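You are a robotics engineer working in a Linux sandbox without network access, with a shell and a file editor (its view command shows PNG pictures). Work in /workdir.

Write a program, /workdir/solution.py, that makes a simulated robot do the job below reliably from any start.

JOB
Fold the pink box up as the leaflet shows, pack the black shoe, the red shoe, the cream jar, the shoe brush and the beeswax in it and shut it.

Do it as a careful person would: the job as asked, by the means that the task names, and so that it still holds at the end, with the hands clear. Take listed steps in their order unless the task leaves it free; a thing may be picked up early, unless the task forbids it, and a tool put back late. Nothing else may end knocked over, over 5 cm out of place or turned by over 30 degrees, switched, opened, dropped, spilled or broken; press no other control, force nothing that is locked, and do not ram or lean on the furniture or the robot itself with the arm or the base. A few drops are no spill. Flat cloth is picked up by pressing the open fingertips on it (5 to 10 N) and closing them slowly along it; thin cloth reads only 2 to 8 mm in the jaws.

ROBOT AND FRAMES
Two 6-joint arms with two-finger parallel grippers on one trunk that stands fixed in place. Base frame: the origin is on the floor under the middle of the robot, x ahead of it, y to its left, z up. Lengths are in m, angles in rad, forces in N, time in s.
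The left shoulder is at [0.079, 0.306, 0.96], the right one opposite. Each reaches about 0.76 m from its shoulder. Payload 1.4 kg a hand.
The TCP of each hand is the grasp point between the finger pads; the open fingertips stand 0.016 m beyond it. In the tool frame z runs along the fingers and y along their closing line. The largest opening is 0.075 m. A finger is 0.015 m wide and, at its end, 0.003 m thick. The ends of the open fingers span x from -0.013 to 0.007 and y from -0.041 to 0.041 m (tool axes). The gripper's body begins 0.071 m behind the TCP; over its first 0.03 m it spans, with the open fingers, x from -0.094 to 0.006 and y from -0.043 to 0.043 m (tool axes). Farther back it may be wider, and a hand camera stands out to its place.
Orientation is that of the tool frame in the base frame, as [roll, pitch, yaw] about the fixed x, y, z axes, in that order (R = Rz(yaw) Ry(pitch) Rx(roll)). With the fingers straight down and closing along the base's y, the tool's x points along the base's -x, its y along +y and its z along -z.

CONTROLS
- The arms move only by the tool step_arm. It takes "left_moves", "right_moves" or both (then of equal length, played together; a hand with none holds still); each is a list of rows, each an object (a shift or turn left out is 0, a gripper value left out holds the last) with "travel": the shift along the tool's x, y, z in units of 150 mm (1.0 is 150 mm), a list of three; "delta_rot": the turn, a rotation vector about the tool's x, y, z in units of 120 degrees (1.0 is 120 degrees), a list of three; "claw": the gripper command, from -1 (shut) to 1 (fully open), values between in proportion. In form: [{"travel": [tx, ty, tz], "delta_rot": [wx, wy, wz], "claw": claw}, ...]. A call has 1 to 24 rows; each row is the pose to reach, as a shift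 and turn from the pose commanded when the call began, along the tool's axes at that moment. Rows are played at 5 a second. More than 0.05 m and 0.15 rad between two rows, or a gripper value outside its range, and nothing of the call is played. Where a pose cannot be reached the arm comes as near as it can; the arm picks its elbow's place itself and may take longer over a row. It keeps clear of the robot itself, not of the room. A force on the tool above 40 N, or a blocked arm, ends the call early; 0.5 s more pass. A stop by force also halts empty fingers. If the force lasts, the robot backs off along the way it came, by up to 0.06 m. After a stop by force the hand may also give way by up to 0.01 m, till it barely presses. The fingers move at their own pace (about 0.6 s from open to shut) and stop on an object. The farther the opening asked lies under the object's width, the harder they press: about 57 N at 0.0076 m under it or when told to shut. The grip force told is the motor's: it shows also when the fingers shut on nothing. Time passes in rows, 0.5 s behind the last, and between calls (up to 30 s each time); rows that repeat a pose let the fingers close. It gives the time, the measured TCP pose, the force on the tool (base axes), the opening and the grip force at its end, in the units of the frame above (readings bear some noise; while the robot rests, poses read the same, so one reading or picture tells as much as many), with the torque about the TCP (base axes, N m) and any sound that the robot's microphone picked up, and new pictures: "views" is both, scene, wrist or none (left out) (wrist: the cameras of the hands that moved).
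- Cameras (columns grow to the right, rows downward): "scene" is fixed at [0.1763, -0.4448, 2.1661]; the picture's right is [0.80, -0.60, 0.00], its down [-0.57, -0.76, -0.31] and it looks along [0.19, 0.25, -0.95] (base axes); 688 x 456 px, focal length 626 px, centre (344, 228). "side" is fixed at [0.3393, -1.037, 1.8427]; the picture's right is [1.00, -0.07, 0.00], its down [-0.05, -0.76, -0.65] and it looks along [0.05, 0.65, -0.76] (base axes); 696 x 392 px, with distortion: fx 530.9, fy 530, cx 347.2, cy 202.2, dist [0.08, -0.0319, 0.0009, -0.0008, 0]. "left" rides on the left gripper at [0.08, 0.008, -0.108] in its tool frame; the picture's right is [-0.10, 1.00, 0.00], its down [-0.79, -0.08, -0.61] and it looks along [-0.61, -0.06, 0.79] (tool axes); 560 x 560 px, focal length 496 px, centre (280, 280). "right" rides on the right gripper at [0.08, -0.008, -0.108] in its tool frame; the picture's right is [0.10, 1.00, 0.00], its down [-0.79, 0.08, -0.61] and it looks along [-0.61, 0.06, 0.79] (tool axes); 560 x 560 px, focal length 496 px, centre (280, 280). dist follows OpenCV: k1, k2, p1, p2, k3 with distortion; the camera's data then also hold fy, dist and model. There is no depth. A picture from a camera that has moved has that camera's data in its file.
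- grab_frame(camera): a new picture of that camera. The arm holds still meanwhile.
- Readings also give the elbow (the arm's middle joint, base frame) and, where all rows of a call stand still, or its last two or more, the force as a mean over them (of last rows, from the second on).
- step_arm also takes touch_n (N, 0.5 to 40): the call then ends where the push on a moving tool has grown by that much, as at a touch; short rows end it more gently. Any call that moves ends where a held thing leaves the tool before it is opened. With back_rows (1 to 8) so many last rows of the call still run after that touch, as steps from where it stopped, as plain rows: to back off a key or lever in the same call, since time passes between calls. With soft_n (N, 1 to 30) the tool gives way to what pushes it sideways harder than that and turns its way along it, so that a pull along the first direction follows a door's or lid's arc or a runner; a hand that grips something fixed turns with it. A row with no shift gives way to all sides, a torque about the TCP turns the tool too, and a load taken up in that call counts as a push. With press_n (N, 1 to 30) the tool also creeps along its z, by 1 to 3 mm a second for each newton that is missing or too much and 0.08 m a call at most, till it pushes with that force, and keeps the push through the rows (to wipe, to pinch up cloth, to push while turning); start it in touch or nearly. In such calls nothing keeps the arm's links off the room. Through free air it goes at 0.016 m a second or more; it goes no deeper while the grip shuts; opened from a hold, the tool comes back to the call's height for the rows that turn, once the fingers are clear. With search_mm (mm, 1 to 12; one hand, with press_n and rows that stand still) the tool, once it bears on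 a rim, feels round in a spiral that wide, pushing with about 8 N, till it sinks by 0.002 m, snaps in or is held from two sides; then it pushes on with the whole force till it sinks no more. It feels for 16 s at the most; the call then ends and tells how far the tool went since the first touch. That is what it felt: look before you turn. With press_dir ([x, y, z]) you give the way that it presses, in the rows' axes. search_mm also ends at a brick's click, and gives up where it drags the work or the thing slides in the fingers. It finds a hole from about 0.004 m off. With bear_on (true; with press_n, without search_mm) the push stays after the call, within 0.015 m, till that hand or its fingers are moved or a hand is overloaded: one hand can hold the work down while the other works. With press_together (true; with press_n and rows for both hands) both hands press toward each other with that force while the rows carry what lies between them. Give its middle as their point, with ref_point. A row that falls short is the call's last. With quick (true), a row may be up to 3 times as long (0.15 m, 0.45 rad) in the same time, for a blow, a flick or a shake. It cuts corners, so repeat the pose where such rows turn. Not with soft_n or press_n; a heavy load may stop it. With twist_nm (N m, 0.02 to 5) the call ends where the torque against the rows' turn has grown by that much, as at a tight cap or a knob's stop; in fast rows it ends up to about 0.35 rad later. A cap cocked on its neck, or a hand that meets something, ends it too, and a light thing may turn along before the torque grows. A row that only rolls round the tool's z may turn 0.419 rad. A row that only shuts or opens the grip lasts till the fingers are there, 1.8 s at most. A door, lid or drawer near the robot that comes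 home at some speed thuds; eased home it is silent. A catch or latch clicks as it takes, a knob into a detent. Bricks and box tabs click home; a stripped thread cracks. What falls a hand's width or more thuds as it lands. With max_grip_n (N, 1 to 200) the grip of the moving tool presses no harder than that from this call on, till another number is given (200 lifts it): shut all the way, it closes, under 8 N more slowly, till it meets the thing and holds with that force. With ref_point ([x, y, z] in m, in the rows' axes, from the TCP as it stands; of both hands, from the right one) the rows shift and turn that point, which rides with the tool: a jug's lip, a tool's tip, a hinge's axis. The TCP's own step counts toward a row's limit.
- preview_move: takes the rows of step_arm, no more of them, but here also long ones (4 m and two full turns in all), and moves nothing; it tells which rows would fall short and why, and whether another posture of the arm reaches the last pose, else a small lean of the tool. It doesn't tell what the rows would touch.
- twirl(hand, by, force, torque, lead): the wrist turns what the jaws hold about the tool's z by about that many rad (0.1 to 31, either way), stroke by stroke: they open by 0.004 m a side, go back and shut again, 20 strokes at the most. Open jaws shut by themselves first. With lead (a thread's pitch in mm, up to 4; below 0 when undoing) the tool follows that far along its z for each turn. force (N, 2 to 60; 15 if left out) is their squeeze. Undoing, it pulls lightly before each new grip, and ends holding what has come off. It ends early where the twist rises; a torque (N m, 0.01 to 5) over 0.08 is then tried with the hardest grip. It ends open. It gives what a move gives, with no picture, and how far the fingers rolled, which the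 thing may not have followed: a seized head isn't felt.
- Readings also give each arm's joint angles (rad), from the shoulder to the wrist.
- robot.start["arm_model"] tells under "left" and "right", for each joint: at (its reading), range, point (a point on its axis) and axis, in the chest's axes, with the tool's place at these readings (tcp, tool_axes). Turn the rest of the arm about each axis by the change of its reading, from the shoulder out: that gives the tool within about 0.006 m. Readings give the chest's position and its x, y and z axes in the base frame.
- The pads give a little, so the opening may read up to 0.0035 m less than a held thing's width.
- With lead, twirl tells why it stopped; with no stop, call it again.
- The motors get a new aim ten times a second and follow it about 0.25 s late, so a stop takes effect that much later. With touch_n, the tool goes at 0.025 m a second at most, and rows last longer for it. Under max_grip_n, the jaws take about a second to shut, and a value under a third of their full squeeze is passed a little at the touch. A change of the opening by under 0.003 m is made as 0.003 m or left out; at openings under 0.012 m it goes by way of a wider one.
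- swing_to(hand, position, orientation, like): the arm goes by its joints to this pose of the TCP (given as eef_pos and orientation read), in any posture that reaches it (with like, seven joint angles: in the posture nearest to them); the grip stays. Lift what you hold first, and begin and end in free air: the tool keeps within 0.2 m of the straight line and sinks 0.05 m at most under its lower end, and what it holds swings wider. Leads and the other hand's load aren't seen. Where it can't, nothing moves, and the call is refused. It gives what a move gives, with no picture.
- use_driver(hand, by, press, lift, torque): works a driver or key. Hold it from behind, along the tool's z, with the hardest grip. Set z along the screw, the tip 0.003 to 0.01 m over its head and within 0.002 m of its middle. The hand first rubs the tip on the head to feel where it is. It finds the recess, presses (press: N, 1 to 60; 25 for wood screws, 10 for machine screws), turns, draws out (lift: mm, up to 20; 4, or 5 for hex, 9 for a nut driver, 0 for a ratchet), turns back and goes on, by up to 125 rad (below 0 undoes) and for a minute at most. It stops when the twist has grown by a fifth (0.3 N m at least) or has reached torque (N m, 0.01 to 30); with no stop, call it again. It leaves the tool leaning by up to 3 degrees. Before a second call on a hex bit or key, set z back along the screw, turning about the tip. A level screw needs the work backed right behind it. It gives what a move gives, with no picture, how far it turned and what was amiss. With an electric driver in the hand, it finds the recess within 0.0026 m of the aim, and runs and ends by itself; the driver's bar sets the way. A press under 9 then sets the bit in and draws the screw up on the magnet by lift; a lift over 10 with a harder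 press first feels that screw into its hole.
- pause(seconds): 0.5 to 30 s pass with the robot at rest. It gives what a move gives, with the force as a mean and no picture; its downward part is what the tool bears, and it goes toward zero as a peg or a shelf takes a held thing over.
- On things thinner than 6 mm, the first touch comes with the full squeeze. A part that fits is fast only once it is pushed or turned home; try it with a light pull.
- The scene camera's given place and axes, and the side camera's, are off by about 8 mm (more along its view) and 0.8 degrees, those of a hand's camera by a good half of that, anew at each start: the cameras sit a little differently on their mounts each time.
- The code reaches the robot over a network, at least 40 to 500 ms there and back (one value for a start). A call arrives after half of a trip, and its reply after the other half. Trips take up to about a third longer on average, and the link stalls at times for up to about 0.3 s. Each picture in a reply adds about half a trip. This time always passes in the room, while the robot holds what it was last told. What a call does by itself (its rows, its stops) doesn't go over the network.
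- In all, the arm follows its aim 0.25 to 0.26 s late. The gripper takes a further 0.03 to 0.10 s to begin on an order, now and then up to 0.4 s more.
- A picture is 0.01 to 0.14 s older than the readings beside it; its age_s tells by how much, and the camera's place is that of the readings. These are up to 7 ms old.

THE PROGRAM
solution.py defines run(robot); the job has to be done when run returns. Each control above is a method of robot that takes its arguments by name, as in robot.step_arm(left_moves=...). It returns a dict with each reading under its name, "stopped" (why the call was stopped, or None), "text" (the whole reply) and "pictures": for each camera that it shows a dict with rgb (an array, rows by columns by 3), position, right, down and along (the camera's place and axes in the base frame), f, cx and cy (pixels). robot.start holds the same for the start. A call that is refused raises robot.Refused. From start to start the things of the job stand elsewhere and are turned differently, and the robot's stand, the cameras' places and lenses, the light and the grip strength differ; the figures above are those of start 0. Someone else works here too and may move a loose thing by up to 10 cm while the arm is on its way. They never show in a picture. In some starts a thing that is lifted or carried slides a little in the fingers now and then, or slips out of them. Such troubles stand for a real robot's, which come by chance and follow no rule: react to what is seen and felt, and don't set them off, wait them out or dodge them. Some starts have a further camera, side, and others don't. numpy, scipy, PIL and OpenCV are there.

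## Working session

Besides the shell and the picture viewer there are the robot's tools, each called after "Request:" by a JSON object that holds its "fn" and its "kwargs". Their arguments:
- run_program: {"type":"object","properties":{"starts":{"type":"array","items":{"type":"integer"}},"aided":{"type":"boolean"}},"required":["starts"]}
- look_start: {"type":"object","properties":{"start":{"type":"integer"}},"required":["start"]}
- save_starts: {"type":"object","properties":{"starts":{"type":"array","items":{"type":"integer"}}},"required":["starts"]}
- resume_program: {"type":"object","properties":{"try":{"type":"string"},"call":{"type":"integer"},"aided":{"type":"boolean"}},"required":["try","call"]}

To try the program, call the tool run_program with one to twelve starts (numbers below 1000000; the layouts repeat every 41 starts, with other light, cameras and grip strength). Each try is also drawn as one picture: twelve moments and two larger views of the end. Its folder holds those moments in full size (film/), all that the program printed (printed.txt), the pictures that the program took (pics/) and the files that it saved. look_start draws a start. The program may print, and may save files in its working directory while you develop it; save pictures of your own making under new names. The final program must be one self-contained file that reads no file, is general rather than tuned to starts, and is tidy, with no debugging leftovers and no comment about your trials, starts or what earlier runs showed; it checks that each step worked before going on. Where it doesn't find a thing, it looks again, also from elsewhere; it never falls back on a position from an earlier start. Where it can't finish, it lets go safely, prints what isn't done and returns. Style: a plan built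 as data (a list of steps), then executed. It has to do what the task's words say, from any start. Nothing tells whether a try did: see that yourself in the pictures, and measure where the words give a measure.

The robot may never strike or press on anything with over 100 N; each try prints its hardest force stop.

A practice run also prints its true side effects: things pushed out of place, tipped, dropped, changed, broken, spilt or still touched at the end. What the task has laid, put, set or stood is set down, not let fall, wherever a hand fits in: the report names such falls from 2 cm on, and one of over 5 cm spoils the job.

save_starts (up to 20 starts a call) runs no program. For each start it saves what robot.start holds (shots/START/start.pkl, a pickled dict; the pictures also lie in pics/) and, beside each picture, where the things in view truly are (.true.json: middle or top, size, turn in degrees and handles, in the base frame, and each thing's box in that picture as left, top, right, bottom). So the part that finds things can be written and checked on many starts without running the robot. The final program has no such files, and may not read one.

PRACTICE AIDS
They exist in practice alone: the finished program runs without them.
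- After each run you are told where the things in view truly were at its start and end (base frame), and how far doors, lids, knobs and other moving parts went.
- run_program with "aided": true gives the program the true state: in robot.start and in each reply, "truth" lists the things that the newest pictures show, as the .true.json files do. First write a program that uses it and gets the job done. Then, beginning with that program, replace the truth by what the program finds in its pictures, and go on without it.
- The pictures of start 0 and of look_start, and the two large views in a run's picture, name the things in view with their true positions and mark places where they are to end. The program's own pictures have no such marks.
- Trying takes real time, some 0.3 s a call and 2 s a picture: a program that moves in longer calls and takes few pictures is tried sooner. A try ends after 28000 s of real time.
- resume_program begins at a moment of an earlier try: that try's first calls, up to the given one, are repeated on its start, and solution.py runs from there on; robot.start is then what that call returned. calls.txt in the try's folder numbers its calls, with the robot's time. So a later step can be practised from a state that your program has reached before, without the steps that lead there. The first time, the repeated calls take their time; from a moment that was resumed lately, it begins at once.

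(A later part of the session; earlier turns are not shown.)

```bash
cd /workdir && sed -n 135,216p src/a_geom.py; cat > t_tmp.py <<'EOF'
from t_trav import *
import builtins; print=builtins.print
cell=load(113,330,551); st=open_steps(cell)[0]
sc,ways=st.planner(cell)(cell.world.box(),0.0); w=ways[0]
p=Pose(w.outline()[0].tool,OPEN); f=sweep(w.arm,stack([p]),NOTHING)[1][0,2]
for i,(b,r) in enumerate(zip(f,RADII)): print(i,np.round(b),r,'beam %.0f'%(distance_to(ROUND_BEAM,b)-r))
print([np.round(F[:3,3]) for F in links('right',solve('right',p.tool))])
EOF
python3 t_tmp.py
```

```text
def room_to(obstacles, points, enough=70):
    """How far each set of points keeps from the obstacles."""
    return np.minimum(cKDTree(obstacles).query(points, distance_upper_bound=enough)[0].min(-1), enough)


def grid(*axes):
    return np.array(list(itertools.product(*axes)), float)


# ---------------------------------------------------------------- kinematics

DOWN = ry(180)                      # fingers straight down, closing along y
TIP = 16.0                          # the fingertips' place along the tool's z
OPEN = 75.0
UPPER_ARM, FOREARM, FOREARM_DROP, WRIST = 264.0, 245.0, 60.0, 74.0
LOWER_ARM, ELBOW_ZERO = np.hypot(FOREARM, FOREARM_DROP), 90 - bearing(FOREARM, FOREARM_DROP)
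FOOT = {hand: shift(60, 300 * SIDE[hand], 960) for hand in HANDS}
LINK_STEPS = (shift(), shift(20), shift(z=UPPER_ARM), shift(FOREARM, 0, FOREARM_DROP), shift(WRIST), shift())
FLANGE = ry(90) @ shift(44.0, 0, 166.4)
AXES = (2, 1, 1, 1, 2, 0)
LOW = np.array([-2.58, -1.536, -1.536, -1.536, -1.536, -2.059])
HIGH = np.array([2.58, 2.059, 1.483, 1.536, 1.536, 2.059])
STIFFNESS = np.array([80e3, 80e3, 80e3, 10e3, 10e3, 10e3])      # N mm / rad
FLEX = np.array([0.5, 0.5, 1.0, 15.0, 15.0, 15.0]) * 1e-6       # rad / N mm, unseen by the motors
LOAD_FLEX = 0.4 * FLEX
FRICTION = np.array([0.004, 0.0045, 0.004, 0.005, 0.005, 0.005])  # rad by which a joint trails
LINK_WEIGHTS = ((1, (0, 0, 132), 12.8), (2, (122, 0, 30), 9.8), (3, (0, 0, 0), 4.4),
                (4, (0, 0, 0), 3.9), (6, (-30, 0, -100), 7.4))


def links(hand, q):
    """The frames of the six joints and of the tool."""
    frames, frame = [], FOOT[hand]
    for step, axis, angle in zip(LINK_STEPS, AXES, np.moveaxis(np.degrees(q), -1, 0)):
        frame = frame @ step @ (rx, ry, rz)[axis](angle)
        frames.append(frame)
    return frames + [frame @ FLANGE]


def forward(hand, q):
    return links(hand, q)[6]


def solve(hand, pose):
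    """The joint angles for a tool pose."""
    wrist = inverse(FOOT[hand]) @ pose @ inverse(FLANGE)
    x, y, z = np.moveaxis(wrist[..., :3, 3], -1, 0)
    swivel = bearing(x, y)
    axes = rz(-swivel) @ wrist
    pitch, yaw = bearing(axes[..., 0, 0], -axes[..., 2, 0]), np.degrees(np.arcsin(np.clip(axes[..., 1, 0], -1, 1)))
    rest = rz(-yaw) @ ry(-pitch) @ axes
    out, up = np.hypot(x, y) - 20 - WRIST * cos(pitch), z + WRIST * sin(pitch)
    bend = np.degrees(np.arccos(np.clip((out ** 2 + up ** 2 - UPPER_ARM ** 2 - LOWER_ARM ** 2) / (2 * UPPER_ARM * LOWER_ARM), -1, 1)))
    shoulder, elbow = bearing(up, out) - bearing(UPPER_ARM + LOWER_ARM * cos(bend), LOWER_ARM * sin(bend)), bend - ELBOW_ZERO
    return np.radians(np.stack([swivel, shoulder, elbow, wrap(pitch - shoulder - elbow), yaw,
                                bearing(rest[..., 1, 1], rest[..., 2, 1])], -1))


def slack(q):
    """How far joint angles lie inside the arm's limits, in mm or in hundredths of a radian; below 0 is out of reach."""
    bend = np.maximum(np.degrees(q[..., 2]) + ELBOW_ZERO, 0)
    span = np.hypot(UPPER_ARM + LOWER_ARM * cos(bend), LOWER_ARM * sin(bend))
    return np.minimum(100 * np.minimum(q - LOW, HIGH - q).min(-1), UPPER_ARM + LOWER_ARM - 4 - span)


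def reach_to(pose):
    """How far out a pose lies from the nearer arm's foot."""
    return np.min([length((pose - foot)[..., :2, 3]) for foot in FOOT.values()], 0)


def torques(frames, point, force):
    """The joint torques with which the arm exerts a force at a point."""
    origins = np.stack([frame[..., :3, 3] for frame in frames[:6]], -2)
    axes = np.stack([frame[..., :3, axis] for frame, axis in zip(frames, AXES)], -2)
    return (np.cross(point[..., None, :] - origins, np.asarray(force)[..., None, :]) * axes).sum(-1)


def sag(frames):
    """How far the links bend beyond the motors under their own weight."""
    return FLEX * sum(torques(frames, apply(frames[link], centre), (0, 0, -weight)) * (np.arange(6) <= link)
                      for link, centre, weight in LINK_WEIGHTS)
0 [ 272. -280.  903.] 0.0 beam 111
1 [ 278. -303.  935.] 0.0 beam 130
2 [ 302. -349.  966.] 0.0 beam 166
3 [ 233. -306.  946.] 2.0 beam 99
4 [ 242. -315.  841.] 0.0 beam 76
5 [ 235. -354.  844.] 0.0 beam 69
6 [ 249. -412.  854.] 0.0 beam 83
7 [ 197. -348.  871.] 2.0 beam 29
8 [ 304. -388.  963.] 1.0 beam 165
9 [ 266. -433.  882.] 1.0 beam 99
10 [ 266. -378.  975.] 0.0 beam 145
11 [ 228. -423.  895.] 0.0 beam 66
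12 [ 237. -340.  965.] 0.0 beam 119
13 [ 201. -384.  888.] 0.0 beam 39
14 [ 283. -426.  932.] 2.0 beam 131
15 [ 201. -402.  958.] 26.0 beam 68
16 [ 191. -429.  977.] 28.0 beam 82
17 [ 208. -432.  971.] 30.0 beam 79
18 [ 182. -368.  947.] 0.0 beam 79
19 [ 149. -348.  952.] 2.0 beam 80
20 [ 122. -319.  948.] 9.0 beam 69
21 [ 180. -423.  980.] 33.0 beam 78
22 [ 193. -432. 1042.] 52.0 beam 122
23 [ 236. -475.  975.] 37.0 beam 97
24 [ 235. -474.  996.] 36.0 beam 114
25 [ 218. -416. 1057.] 26.0 beam 168
26 [ 177. -457. 1057.] 26.0 beam 164
27 [ 220. -459.  981.] 34.0 beam 93
28 [ 175. -414. 1075.] 43.0 beam 163
29 [ 161. -400. 1107.] 36.0 beam 201
30 [ 162. -401. 1146.] 41.0 beam 235
31 [ 135. -375. 1173.] 33.0 beam 270
32 [ 111. -351. 1240.] 80.0 beam 290
33 [  61. -301. 1228.] 62.0 beam 296
[array([  60., -300.,  960.]), array([  73., -315.,  960.]), array([  59., -299., 1223.]), array([ 186., -437., 1055.]), array([ 186., -438.,  981.]), array([ 186., -438.,  981.]), array([ 257., -316.,  883.])]
```

```bash
cd /workdir && wc -l src/*.py && cat src/c_arm.py
```

```text
   267 src/a_geom.py
    98 src/b_box.py
   220 src/c_arm.py
   295 src/d_see.py
   134 src/d_things.py
   244 src/e_start.py
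   210 src/f_plan.py
   463 src/g_fold.py
   311 src/h_pack.py
   167 src/i_move.py
   233 src/j_shut.py
   216 src/k_run.py
  2858 total
# ---------------------------------------------------------------- arms

class Pose:
    """Where the tool is to be: its true pose, the jaws' opening and the force it exerts at a point of the tool."""

    def __init__(self, tool, gap=None, force=(0, 0, 0), at=(0, 0, TIP)):
        self.tool, self.gap = tool, gap
        self.force, self.at = np.array(force, float), np.array(at, float)

    def toward(self, other, share):
        gap = None if other.gap is None else self.gap + (other.gap - self.gap) * share
        at = other.at if other.force.any() else self.at
        return Pose(blend(self.tool, other.tool, share), gap, self.force + (other.force - self.force) * share, at)

    def moved(self, frame):
        return Pose(frame @ self.tool, self.gap, self.force @ frame[:3, :3].T, self.at)

    def point(self, tool=None):
        return apply(self.tool if tool is None else tool, self.at[..., None, :])[..., 0, :]

    def __getitem__(self, index):
        return Pose(self.tool[index], self.gap[index], self.force[index], self.at[index])


def stack(poses):
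    """Many poses as one that holds arrays."""
    return Pose(*(np.array([getattr(pose, name) for pose in poses], float) for name in ("tool", "gap", "force", "at")))


class Arm:
    """One arm, steered in true poses: its calibration, give under load and friction are made up for."""

    def __init__(self, cell, hand):
        self.cell, self.hand, self.calibrated, self.load, self.sent = cell, hand, False, None, []
        self.goal = Pose(np.eye(4), self.gap())
        self.resume()

    def reading(self, name):
        return self.cell.readings[f"{self.hand}_{name}"]

    def read_pose(self):
        return pose_of(Rotation.from_euler("xyz", self.reading("orientation")).as_matrix(),
                       np.array(self.reading("eef_pos")) * 1000)

    def joints(self):
        return solve(self.hand, self.read_pose())

    def gap(self):
        return self.reading("finger_gap") * 1000

    def force(self):
        return np.array(self.reading("ft_force"))

    def bent_joints(self):
        """The joint angles with the links' bend under their weight and under the force asked for."""
        q = self.joints()
        frames = links(self.hand, q)
        return q + sag(frames) - LOAD_FLEX * torques(frames, self.goal.point(frames[6]), self.goal.force)

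    def tool(self):
        world = self.cell.world
        return world.stand(self.hand) @ forward(self.hand, self.bent_joints() + world.offsets(self.hand))

    def push(self):
        """The force that the tool exerts, from how far its joints give way."""
        q = self.joints()
        frames = links(self.hand, q)
        give = (torques(frames, self.goal.point(frames[6]), np.eye(3)) / STIFFNESS).T
        return np.linalg.lstsq(give, self.command - self.trail - self.trim - q, rcond=None)[0]

    def plan(self, pose):
        """The readings to expect at a pose, the command that gives them, and the margin to the arm's limits."""
        q = solve(self.hand, inverse(self.cell.world.stand(self.hand)) @ pose.tool)
        frames = links(self.hand, q)
        load = torques(frames, pose.point(frames[6]), pose.force)
        expected = q - self.cell.world.offsets(self.hand) - sag(frames) + LOAD_FLEX * load
        command = expected + load / STIFFNESS
        return expected, command, np.minimum(slack(q), slack(command))

    def swing(self, pose):
        """Go by the joints to a pose in free air."""
        _, command, margin = self.plan(pose)
        expect(margin > 0, f"the {self.hand} arm cannot reach its place")
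        target, sign = forward(self.hand, command), -SIDE[self.hand]
        like = [sign * command[0], command[1], 0.0, command[2] + np.pi / 2, command[3],
                np.pi / 2 - sign * command[4], sign * command[5]]
        self.cell.call("swing_to", hand=self.hand, position=(target[:3, 3] / 1000).tolist(),
                       orientation=Rotation.from_matrix(target[:3, :3]).as_euler("xyz").tolist(),
                       like=[float(angle) for angle in like])
        self.start_from(pose.tool, command)
        if pose.gap is not None and abs(pose.gap - self.goal.gap) > 0.5:
            self.move(pose)

    def row_count(self, before, after, step, turn):
        """How many rows the way between two poses takes."""
        _, commands, margins = self.plan(stack([before, after]))
        expect(margins[1] > min(margins[0], 0) - 1, f"the {self.hand} arm cannot reach its place")
        way = inverse(forward(self.hand, commands[0])) @ forward(self.hand, commands[1])
        return int(max(length(way[:3, 3]) / step, length(turn_of(way)) / turn)) + 1

    def encode(self, rows):
        """The rows of one call of step_arm; each joint is led by as much as its friction holds it back."""
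        origin, moves, self.sent = inverse(forward(self.hand, self.command)), [], []
        for pose, aim in zip(rows, self.plan(stack(rows))[1]):
            self.trail = np.clip(self.trail + 2 * (aim - self.aim), -FRICTION, FRICTION)
            self.goal, self.aim = pose, aim
            self.command = np.clip(aim + self.trail + self.trim, LOW + 0.003, HIGH - 0.003)
            self.sent.append((self.goal, self.aim, self.trail, self.command))
            way = origin @ forward(self.hand, self.command)
            moves.append({"travel": (way[:3, 3] / 150).tolist(), "delta_rot": (turn_of(way) / 120).tolist(),
                          "claw": float(np.clip(2 * pose.gap / OPEN - 1, -1, 1))})
        return moves

    def fell_short(self, row, by):
        """Go on from the row with which a call ended, at a little less than was asked."""
        self.goal, self.aim, self.trail, self.command = self.sent[row - 1]
        self.astray += by

    def move(self, *poses, **options):
        self.cell.move({self: poses}, **options)

    def settle(self, within=0.8):
        """Trim the command in free air till the fingertips stand where they should."""
        for _ in range(4):
            miss = inverse(self.goal.tool) @ self.tool()
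            if np.linalg.norm(apply(miss, (0, 0, TIP)) - (0, 0, TIP)) < within and np.linalg.norm(turn_of(miss)) < 0.5:
                return
            error = self.plan(self.goal)[0] - self.joints()
            self.trail = np.clip(self.trail + 4 * error, -FRICTION, FRICTION)
            self.trim = np.clip(self.trim + 0.7 * error, -0.012, 0.012)
            self.move(self.goal)

    def squeeze(self):
        """Shut the jaws anew till they lie flat on the card: they stop short on a flap that gives way. Tells if they hold it."""
        for _ in range(3):
            if self.gap() > 2.6:
                self.move(*[Pose(self.goal.tool, 13.0, self.goal.force, self.goal.at)] * 2, *[self.goal] * 4)
                print("  squeezed", self.gap())  #D
        return 1 < self.gap() < 6

    def start_from(self, tool, command):
        self.goal, self.command, self.aim = Pose(tool, self.goal.gap), command, command
        self.trail, self.trim, self.astray = np.zeros(6), np.zeros(6), 0.0

    def resume(self):
        """Take the arm's measured place as its command, after a call that was stopped."""
        self.goal = Pose(self.goal.tool, self.goal.gap)
        self.start_from(self.tool(), self.joints())


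class Cell:
    """The robot, its latest readings and what is known of its surroundings."""

    def __init__(self, robot):
        self.robot, self.readings = robot, robot.start
        self.world = World()
        self.near_edge, self.left_edge = 0.0, 1000.0
        self.fixtures, self.things, self.packed = NOTHING, {}, {}
        self.put_aside, self.drawn = set(), []
        self.creased, self.clicks, self.station, self.setbacks = set(), 0, self.world.box(), []
        self.arms = {hand: Arm(self, hand) for hand in HANDS}

    def inside_table(self, points):
        return np.minimum(points[..., 0] - self.near_edge, self.left_edge - points[..., 1])

    def contents(self):
        """Points on the packed things, in the box's frame."""
        return np.concatenate([NOTHING] + [apply(pose, thing_points(name)) for name, pose in self.packed.items()])

    def loose_points(self, without=None):
        return np.concatenate([NOTHING] + [apply(pose, thing_points(name)) for name, pose in self.things.items() if name != without])

    def obstacles(self, without=None):
        """Points on all that stands on the table."""
        box = apply(self.world.box(), np.r_[surface(self.world.angles()), self.contents()])
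        return np.r_[self.fixtures, box, self.loose_points(without)]

    def call(self, name, **arguments):
        reply = getattr(self.robot, name)(**arguments)
        if "left_eef_pos" in reply:
            self.readings = reply
        self.clicks += sum(line.count("click") for line in reply["text"].splitlines() if line.startswith("heard"))
        return reply

    def move(self, ways, step=25.0, turn=6.0, holding=False, **options):
        """Move one arm, or both in step, through poses. A slip from the jaws is a fault only while holding."""
        rows = {arm: [arm.goal] for arm in ways}
        for poses in zip(*ways.values()):
            ends = {arm: Pose(pose.tool, rows[arm][-1].gap if pose.gap is None else pose.gap, pose.force, pose.at)
                    for arm, pose in zip(ways, poses)}
            count = max(arm.row_count(rows[arm][-1], end, step, turn) for arm, end in ends.items())
            for arm, end in ends.items():
                rows[arm] += [rows[arm][-1].toward(end, (i + 1) / count) for i in range(count)]
        first, count = 1, len(next(iter(rows.values())))
        while first < count:
            kept = {arm: [arm.goal] * count for arm in self.arms.values()}
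            reply = self.call("step_arm", **{f"{arm.hand}_moves": arm.encode(way[first:first + 24]) for arm, way in rows.items()}, **options)
            if reply["stopped"]:
                for arm in kept:
                    arm.resume()
                row = re.search(r"stopped in row (\d+)", reply["text"])
                expect(row and "left the tool" in reply["stopped"] and not holding, f"a move was stopped ({reply['stopped']})")
                return self.move({arm: way[first + int(row[1]) - 1:] for arm, way in {**kept, **rows}.items()}, step, turn, **options)
            short = re.search(r"out of reach\D*(\d+).*short by ([\d.]+) m and ([\d.]+) rad", reply["text"])
            for arm in rows if short else ():
                arm.fell_short(int(short[1]), 1000 * float(short[2]) + 200 * float(short[3]))
            expect(not short or max(arm.astray for arm in rows) < 14, "an arm cannot follow its way")
            first += int(short[1]) if short else 24

    def look(self, camera):
        """A picture, taken when the arm that carries the camera has come to rest."""
        arm, corners = self.arms.get(camera), np.diag([150, 150, 1])
        for _ in range(6 if arm else 0):
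            before = apply(arm.read_pose(), corners)
            self.call("pause", seconds=0.5)
            if length(apply(arm.read_pose(), corners) - before).max() < 1.5:
                break
        return View(camera, self.call("grab_frame", camera=camera)["pictures"][camera], arm)
```

```bash
cd /workdir && cat src/e_start.py
```

```text
# ---------------------------------------------------------------- getting about, looking round and calibrating

EYE = np.array([80.0, 0, -108.0])               # a hand camera's place in the tool
GAZE = unit([-0.39, 0, 0.92])                   # the middle of the part of its picture that the fingers leave free


def upright(hand, point, lean=0.0, tilt=0.0, roll=0.0):
    """The tool's turn over a point: leaning out from the arm's foot, tilted sideways and rolled."""
    return rz(bearing(point[0] - 60, point[1] - 300 * SIDE[hand])) @ ry(-lean) @ rx(tilt) @ rz(roll) @ DOWN


def aimed(turn, target, distance):
    """The tool pose with the given turn whose camera looks at the target."""
    return shift(*(np.asarray(target) - apply(turn, EYE + GAZE * distance))) @ turn


def steepness(eye, target):
    return bearing(length((eye - target)[..., :2]), (eye - target)[..., 2])


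def raised(arm, tool, height):
    """A pose so much higher; where the arm needs that, drawn in or out or leaning out. It may still be out of reach."""
    centre = shift(*tool[:3, 3]) @ rz(bearing(*(tool - FOOT[arm.hand])[:2, 3]))
    draws, leans = grid((0, 12, 25, 45, 70, -25, -50), (0, 6, 12, 20, 30)).T
    tools = centre @ shift(-draws, 0, height) @ ry(-leans) @ inverse(centre) @ tool
    margins = arm.plan(Pose(tools))[2]
    return tools[np.where(margins > 1.5, abs(draws) + 2 * leans, 1000 - margins).argmin()] if height > 0 else tool


def room_along(arm, way, gap, obstacles):
    """The room that the hand and its load have between a way's ends, less a toll if the arm comes near the robot itself."""
    other, en_route = arm.cell.arms[OTHER[arm.hand]], length(way[:, None, :3, 3] - way[[0, -1], :3, 3]).min(1) > 15
    room = hand_clearance(way, np.full(len(way), OPEN), obstacles)
    if arm.load is not None:
        room = np.minimum(room, cKDTree(obstacles).query(apply(way, arm.load))[0].min(1))
    mine, theirs = sweep(arm, stack([Pose(tool, gap) for tool in way]), NOTHING)[1], sweep(other, stack([other.goal]), NOTHING)[1]
    off_robot = np.minimum(off_beam(mine), between(mine, theirs))[en_route].min(initial=10)
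    return room[en_route].min(initial=ENOUGH) - min(10 - off_robot, 20) / 2


def travel(arm, pose):
    """Go to a pose, high enough for the hand and its load to pass over all that stands on the table."""
    obstacles, best, ends = arm.cell.obstacles(), (-np.inf, None), np.array([arm.goal.tool, pose.tool])
    gap = min(arm.goal.gap, pose.gap)
    for level in TABLE + np.array([0, 100, 140, 180, 220, 260, 300]):
        lifted = np.array([raised(arm, end, level - end[2, 3]) for end in ends])
        if level > TABLE and (arm.plan(Pose(lifted))[2] < np.minimum(arm.plan(Pose(ends))[2], 1)).any():
            continue
        q = solve(arm.hand, np.array([ends[0], *lifted, ends[1]]))
        way = forward(arm.hand, np.concatenate([np.linspace(q[i], q[i + 1], count)[1:] for i, count in enumerate((4, 24, 4))]))
        room = room_along(arm, np.r_[ends[:1], way], gap, obstacles)
        best = max(best, (room, lifted, way), key=lambda option: option[0])
        if room >= ENOUGH:
            break
    _, (up, over), way = best
    if arm.load is not None:
        return arm.move(*map(Pose, way), step=30, turn=7, holding=True)
    if up[2, 3] > ends[0, 2, 3]:
        arm.move(Pose(up), step=40)
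    if gap < arm.goal.gap - 3:
        arm.move(Pose(up, gap))
    try:
        arm.swing(Pose(over, pose.gap))
    except arm.cell.robot.Refused:
        arm.move(*[Pose(tool, gap) for tool in way[3:-3]], Pose(over, pose.gap), step=30, turn=7)
    if over[2, 3] > ends[1, 2, 3]:
        arm.move(pose, step=35)


def parked(hand, back=0):
    place = 200 - 140 * back, (560 + 40 * back) * SIDE[hand], 990
    return shift(*place) @ upright(hand, place)


def park(cell, *hands, back=0):
    """Take hands out of the way and out of the scene camera's view."""
    for hand in hands or HANDS:
        arm, tool = cell.arms[hand], parked(hand, back)
        if length((arm.goal.tool - tool)[:3, 3]) > 30 or arm.goal.gap < OPEN - 3:
            travel(arm, Pose(tool, OPEN))


def in_plain_view(cell, points):
    """Whether the scene camera sees points, well inside its picture and past the parked arms."""
    view = View("scene", cell.robot.start["pictures"]["scene"])
    arms = np.concatenate([balls(links(hand, solve(hand, parked(hand))), OPEN) for hand in HANDS])
    pixels, hiding = (view.pixels(apply(inverse(cell.world.camera(view)), each)) for each in (points, arms))
    return (abs(pixels - view.centre) < view.centre - 14).all(-1) & (cKDTree(hiding).query(pixels)[0] > 30)


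def back_off(arm):
    """Set down what the hand holds, let go, and draw the fingers out of whatever they are in."""
    if arm.goal.force.any() or length(arm.push()) > 2:
        arm.move(Pose(arm.tool()), step=15)
    arm.astray = 0.0
    if arm.load is not None and arm.gap() > 8:
        drop = apply(arm.goal.tool, arm.load)[:, 2].min() - TABLE
        for _ in range(int(drop / 8) + 1):
            arm.move(Pose(shift(z=-8) @ arm.goal.tool, 0.0))
            if arm.push()[2] < -3:
                break
    arm.load, gap = None, min(arm.gap() + 14, OPEN)
    if arm.goal.tool[2, 3] < TABLE + 200:
        arm.move(*[Pose(arm.goal.tool, gap)] * 3, max_grip_n=200)
        with contextlib.suppress(Stuck):
            arm.move(Pose(arm.goal.tool @ shift(z=-30)), step=10)
        while arm.goal.tool[2, 3] < TABLE + 200:
            arm.move(Pose(raised(arm, arm.goal.tool, 40)), step=15)


def withdraw(cell):
    """Free both hands and park them, as far as that can be done."""
    steps = [functools.partial(back_off, arm) for arm in cell.arms.values()]
    for step in steps + [functools.partial(park, cell, hand) for hand in HANDS * 2]:
        with contextlib.suppress(Stuck, cell.robot.Refused):
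            step()


def find_box(world, view):
    """Bring the box's place up to date from a picture of the whole table, also if it has been moved."""
    best = 0.0, None
    for reach, turn, grain, enough in ((0, 0, 0, 0.8), (40, 16, 6, 0.6), (140, 56, 10, 0.6), (260, 180, 16, 0.45)):
        state = world.state
        for _ in range(2 if reach and world.loose_creases() else 1):
            if reach:
                state = world.search_box(view, 16, 6, world.search_box(view, reach, turn, state, grain), grain=4)
            trial = copy.deepcopy(world)
            trial.set_box(world.box(state), *((20, 8) if reach else (4, 1.5)))
            trial.search_angles(view)
            state = trial.state
        best = max(best, (trial.see_box(view, least=0.45), trial), key=lambda fit: fit[0])
        if best[0] > enough:
            world.state, world.covariance = best[1].state, best[1].covariance
            return
    raise Stuck("the box cannot be made out")


def peek(arm, target, like=None, distance=260):
    """A picture of a spot, taken as steeply as can be and from a pose that is like another one."""
    choices = grid((-10, 5, 20, 35), [0], range(-120, 121, 20))
    poses = stack([Pose(aimed(upright(arm.hand, target, *choice), target, distance), OPEN) for choice in choices])
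    room = sweep(arm, poses, arm.cell.obstacles(), spare=-10)[0] * (steepness(apply(poses.tool, EYE), target) > 42)
    expect(room.max() > 5, f"the {arm.hand} hand cannot get a view")
    costs = length(solve(arm.hand, poses.tool) - solve(arm.hand, arm.goal.tool if like is None else like)) + choices[:, 0] / 25
    travel(arm, poses[np.where(room > 5, costs, np.inf).argmin()])
    return arm.cell.look(arm.hand)


def find_thing(cell, view, name):
    """Look for a thing where it was, and then all over the table."""
    tiles = grid(np.arange(cell.near_edge + 90, 800, 180), np.arange(cell.left_edge - 90, -720, -180))
    last = [([cell.things[name][:2, 3]], 20)] if name in cell.things else []
    for centres, reach in last + [(tiles, 94)]:
        score, pose = see_thing(view, cell.world, name, centres, reach)
        if score > SURE[name] and cell.inside_table(pose[:2, 3]) > -5 and room_to(cell.fixtures[:, :2], pose[None, :2, 3]) > 10:
            cell.things[name] = pose
            return True
    return False


def look_round(cell, names):
    """Search the table with the hands' cameras, for things that the camera over it does not show."""
    spots = grid(cell.near_edge + np.array([90, 290]), np.arange(cell.left_edge - 90, -640, -200))
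    for spot in sorted(spots, key=lambda spot: spot[1]):
        arm = cell.arms[HANDS[int(spot[1] < 0)]]
        if all(name in cell.things for name in names):
            break
        with contextlib.suppress(Stuck, cell.robot.Refused):
            park(cell, OTHER[arm.hand])
            view = peek(arm, (*spot, TABLE), distance=370)
            for name in names:
                if name not in cell.things:
                    find_thing(cell, view, name)
    park(cell)


def survey(cell, surroundings=False):
    """With the hands parked, see where the box and the loose things are, and if wanted all else."""
    world = cell.world
    park(cell)
    view = cell.look("scene")
    find_box(world, view)
    if surroundings:
        cell.near_edge, cell.left_edge = see_table(view, world)
        leaflet, match = see_leaflet(view, world)
        expect(match > 0.6, "the leaflet cannot be made out")
        cell.fixtures = apply(leaflet, LEAFLET)
    missing = [name for name in THINGS if name not in cell.packed and not find_thing(cell, view, name)]
    unknown = [name for name in missing if name not in cell.things]
    if unknown:
        park(cell, back=1)
        wider = cell.look("scene")
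        unknown = [name for name in unknown if not find_thing(cell, wider, name)]
    if unknown and all(arm.calibrated for arm in cell.arms.values()):
        look_round(cell, unknown)
    if surroundings:
        cell.fixtures = np.r_[cell.fixtures, see_bystanders(view, world, cell.obstacles())]
    take_stock(cell)
    print("  survey", world.state[:3], believed(world), "|", truebox(), hinges(), "missing", missing, thing_errors(cell))  #D


def calibration_views(cell, hand, count):
    """Poses as unlike each other as can be from which the hand's camera sees the blank's rim."""
    arm, box, random = cell.arms[hand], cell.world.box(), np.random.default_rng(len(cell.setbacks))
    corners = apply(box, [(x, y, 0) for x in (-135, 135) for y in (-125, 110, 230)])
    poses = stack([Pose(aimed(upright(hand, target, *random.uniform((-10, -35, -100), (35, 35, 100))), target,
                              random.uniform(250, 330)), OPEN) for target in random.choice(corners, 1500)])
    x, y, z = poses.point().T
    poses = poses[(x > 250) & (x < 500) & (y * SIDE[hand] > -130) & (np.minimum(z, apply(poses.tool, EYE)[:, 2]) > TABLE + 100)]
    poses = poses[sweep(arm, poses, cell.fixtures, spare=-30)[0] > 15]
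    joints = arm.plan(poses)[0] * (2, 2, 2, 1.5, 1.5, 0.7)
    chosen = [np.linalg.norm(joints - joints.mean(0), axis=1).argmin()]
    while len(chosen) < count:
        chosen.append(np.linalg.norm(joints[:, None] - joints[chosen], axis=2).min(1).argmax())
    return [poses[i] for i in chosen]


def calibrate(cell, hand, wanted=7):
    """Learn where an arm's fingers truly are from pictures of them and of the flat blank, which must lie still."""
    arm, world = cell.arms[hand], cell.world
    before, fingers, matched = copy.deepcopy(world), False, 0
    for pose in calibration_views(cell, hand, 2 * wanted):
        try:
            travel(arm, pose)
        except cell.robot.Refused:
            continue
        view = cell.look(hand)
        fingers = fingers or world.see_fingers(view)
        if matched < 2:
            matched += world.see_box(view, world.search_box(view, 48, 8), (30, 20)) > 0.6
        else:
            matched += world.see_box(view) > 0.6
        if fingers and matched >= wanted:
            break
    park(cell, hand)
    after, view = copy.deepcopy(before), cell.look("scene")
    find_box(after, view)
    if not fingers or matched < wanted or (apart(after.box(), before.box()) > (3, 1)).any():
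        cell.world = after
        raise Stuck(f"the {hand} arm's calibration did not come out")
    world.see_box(view)
    arm.calibrated = True
```

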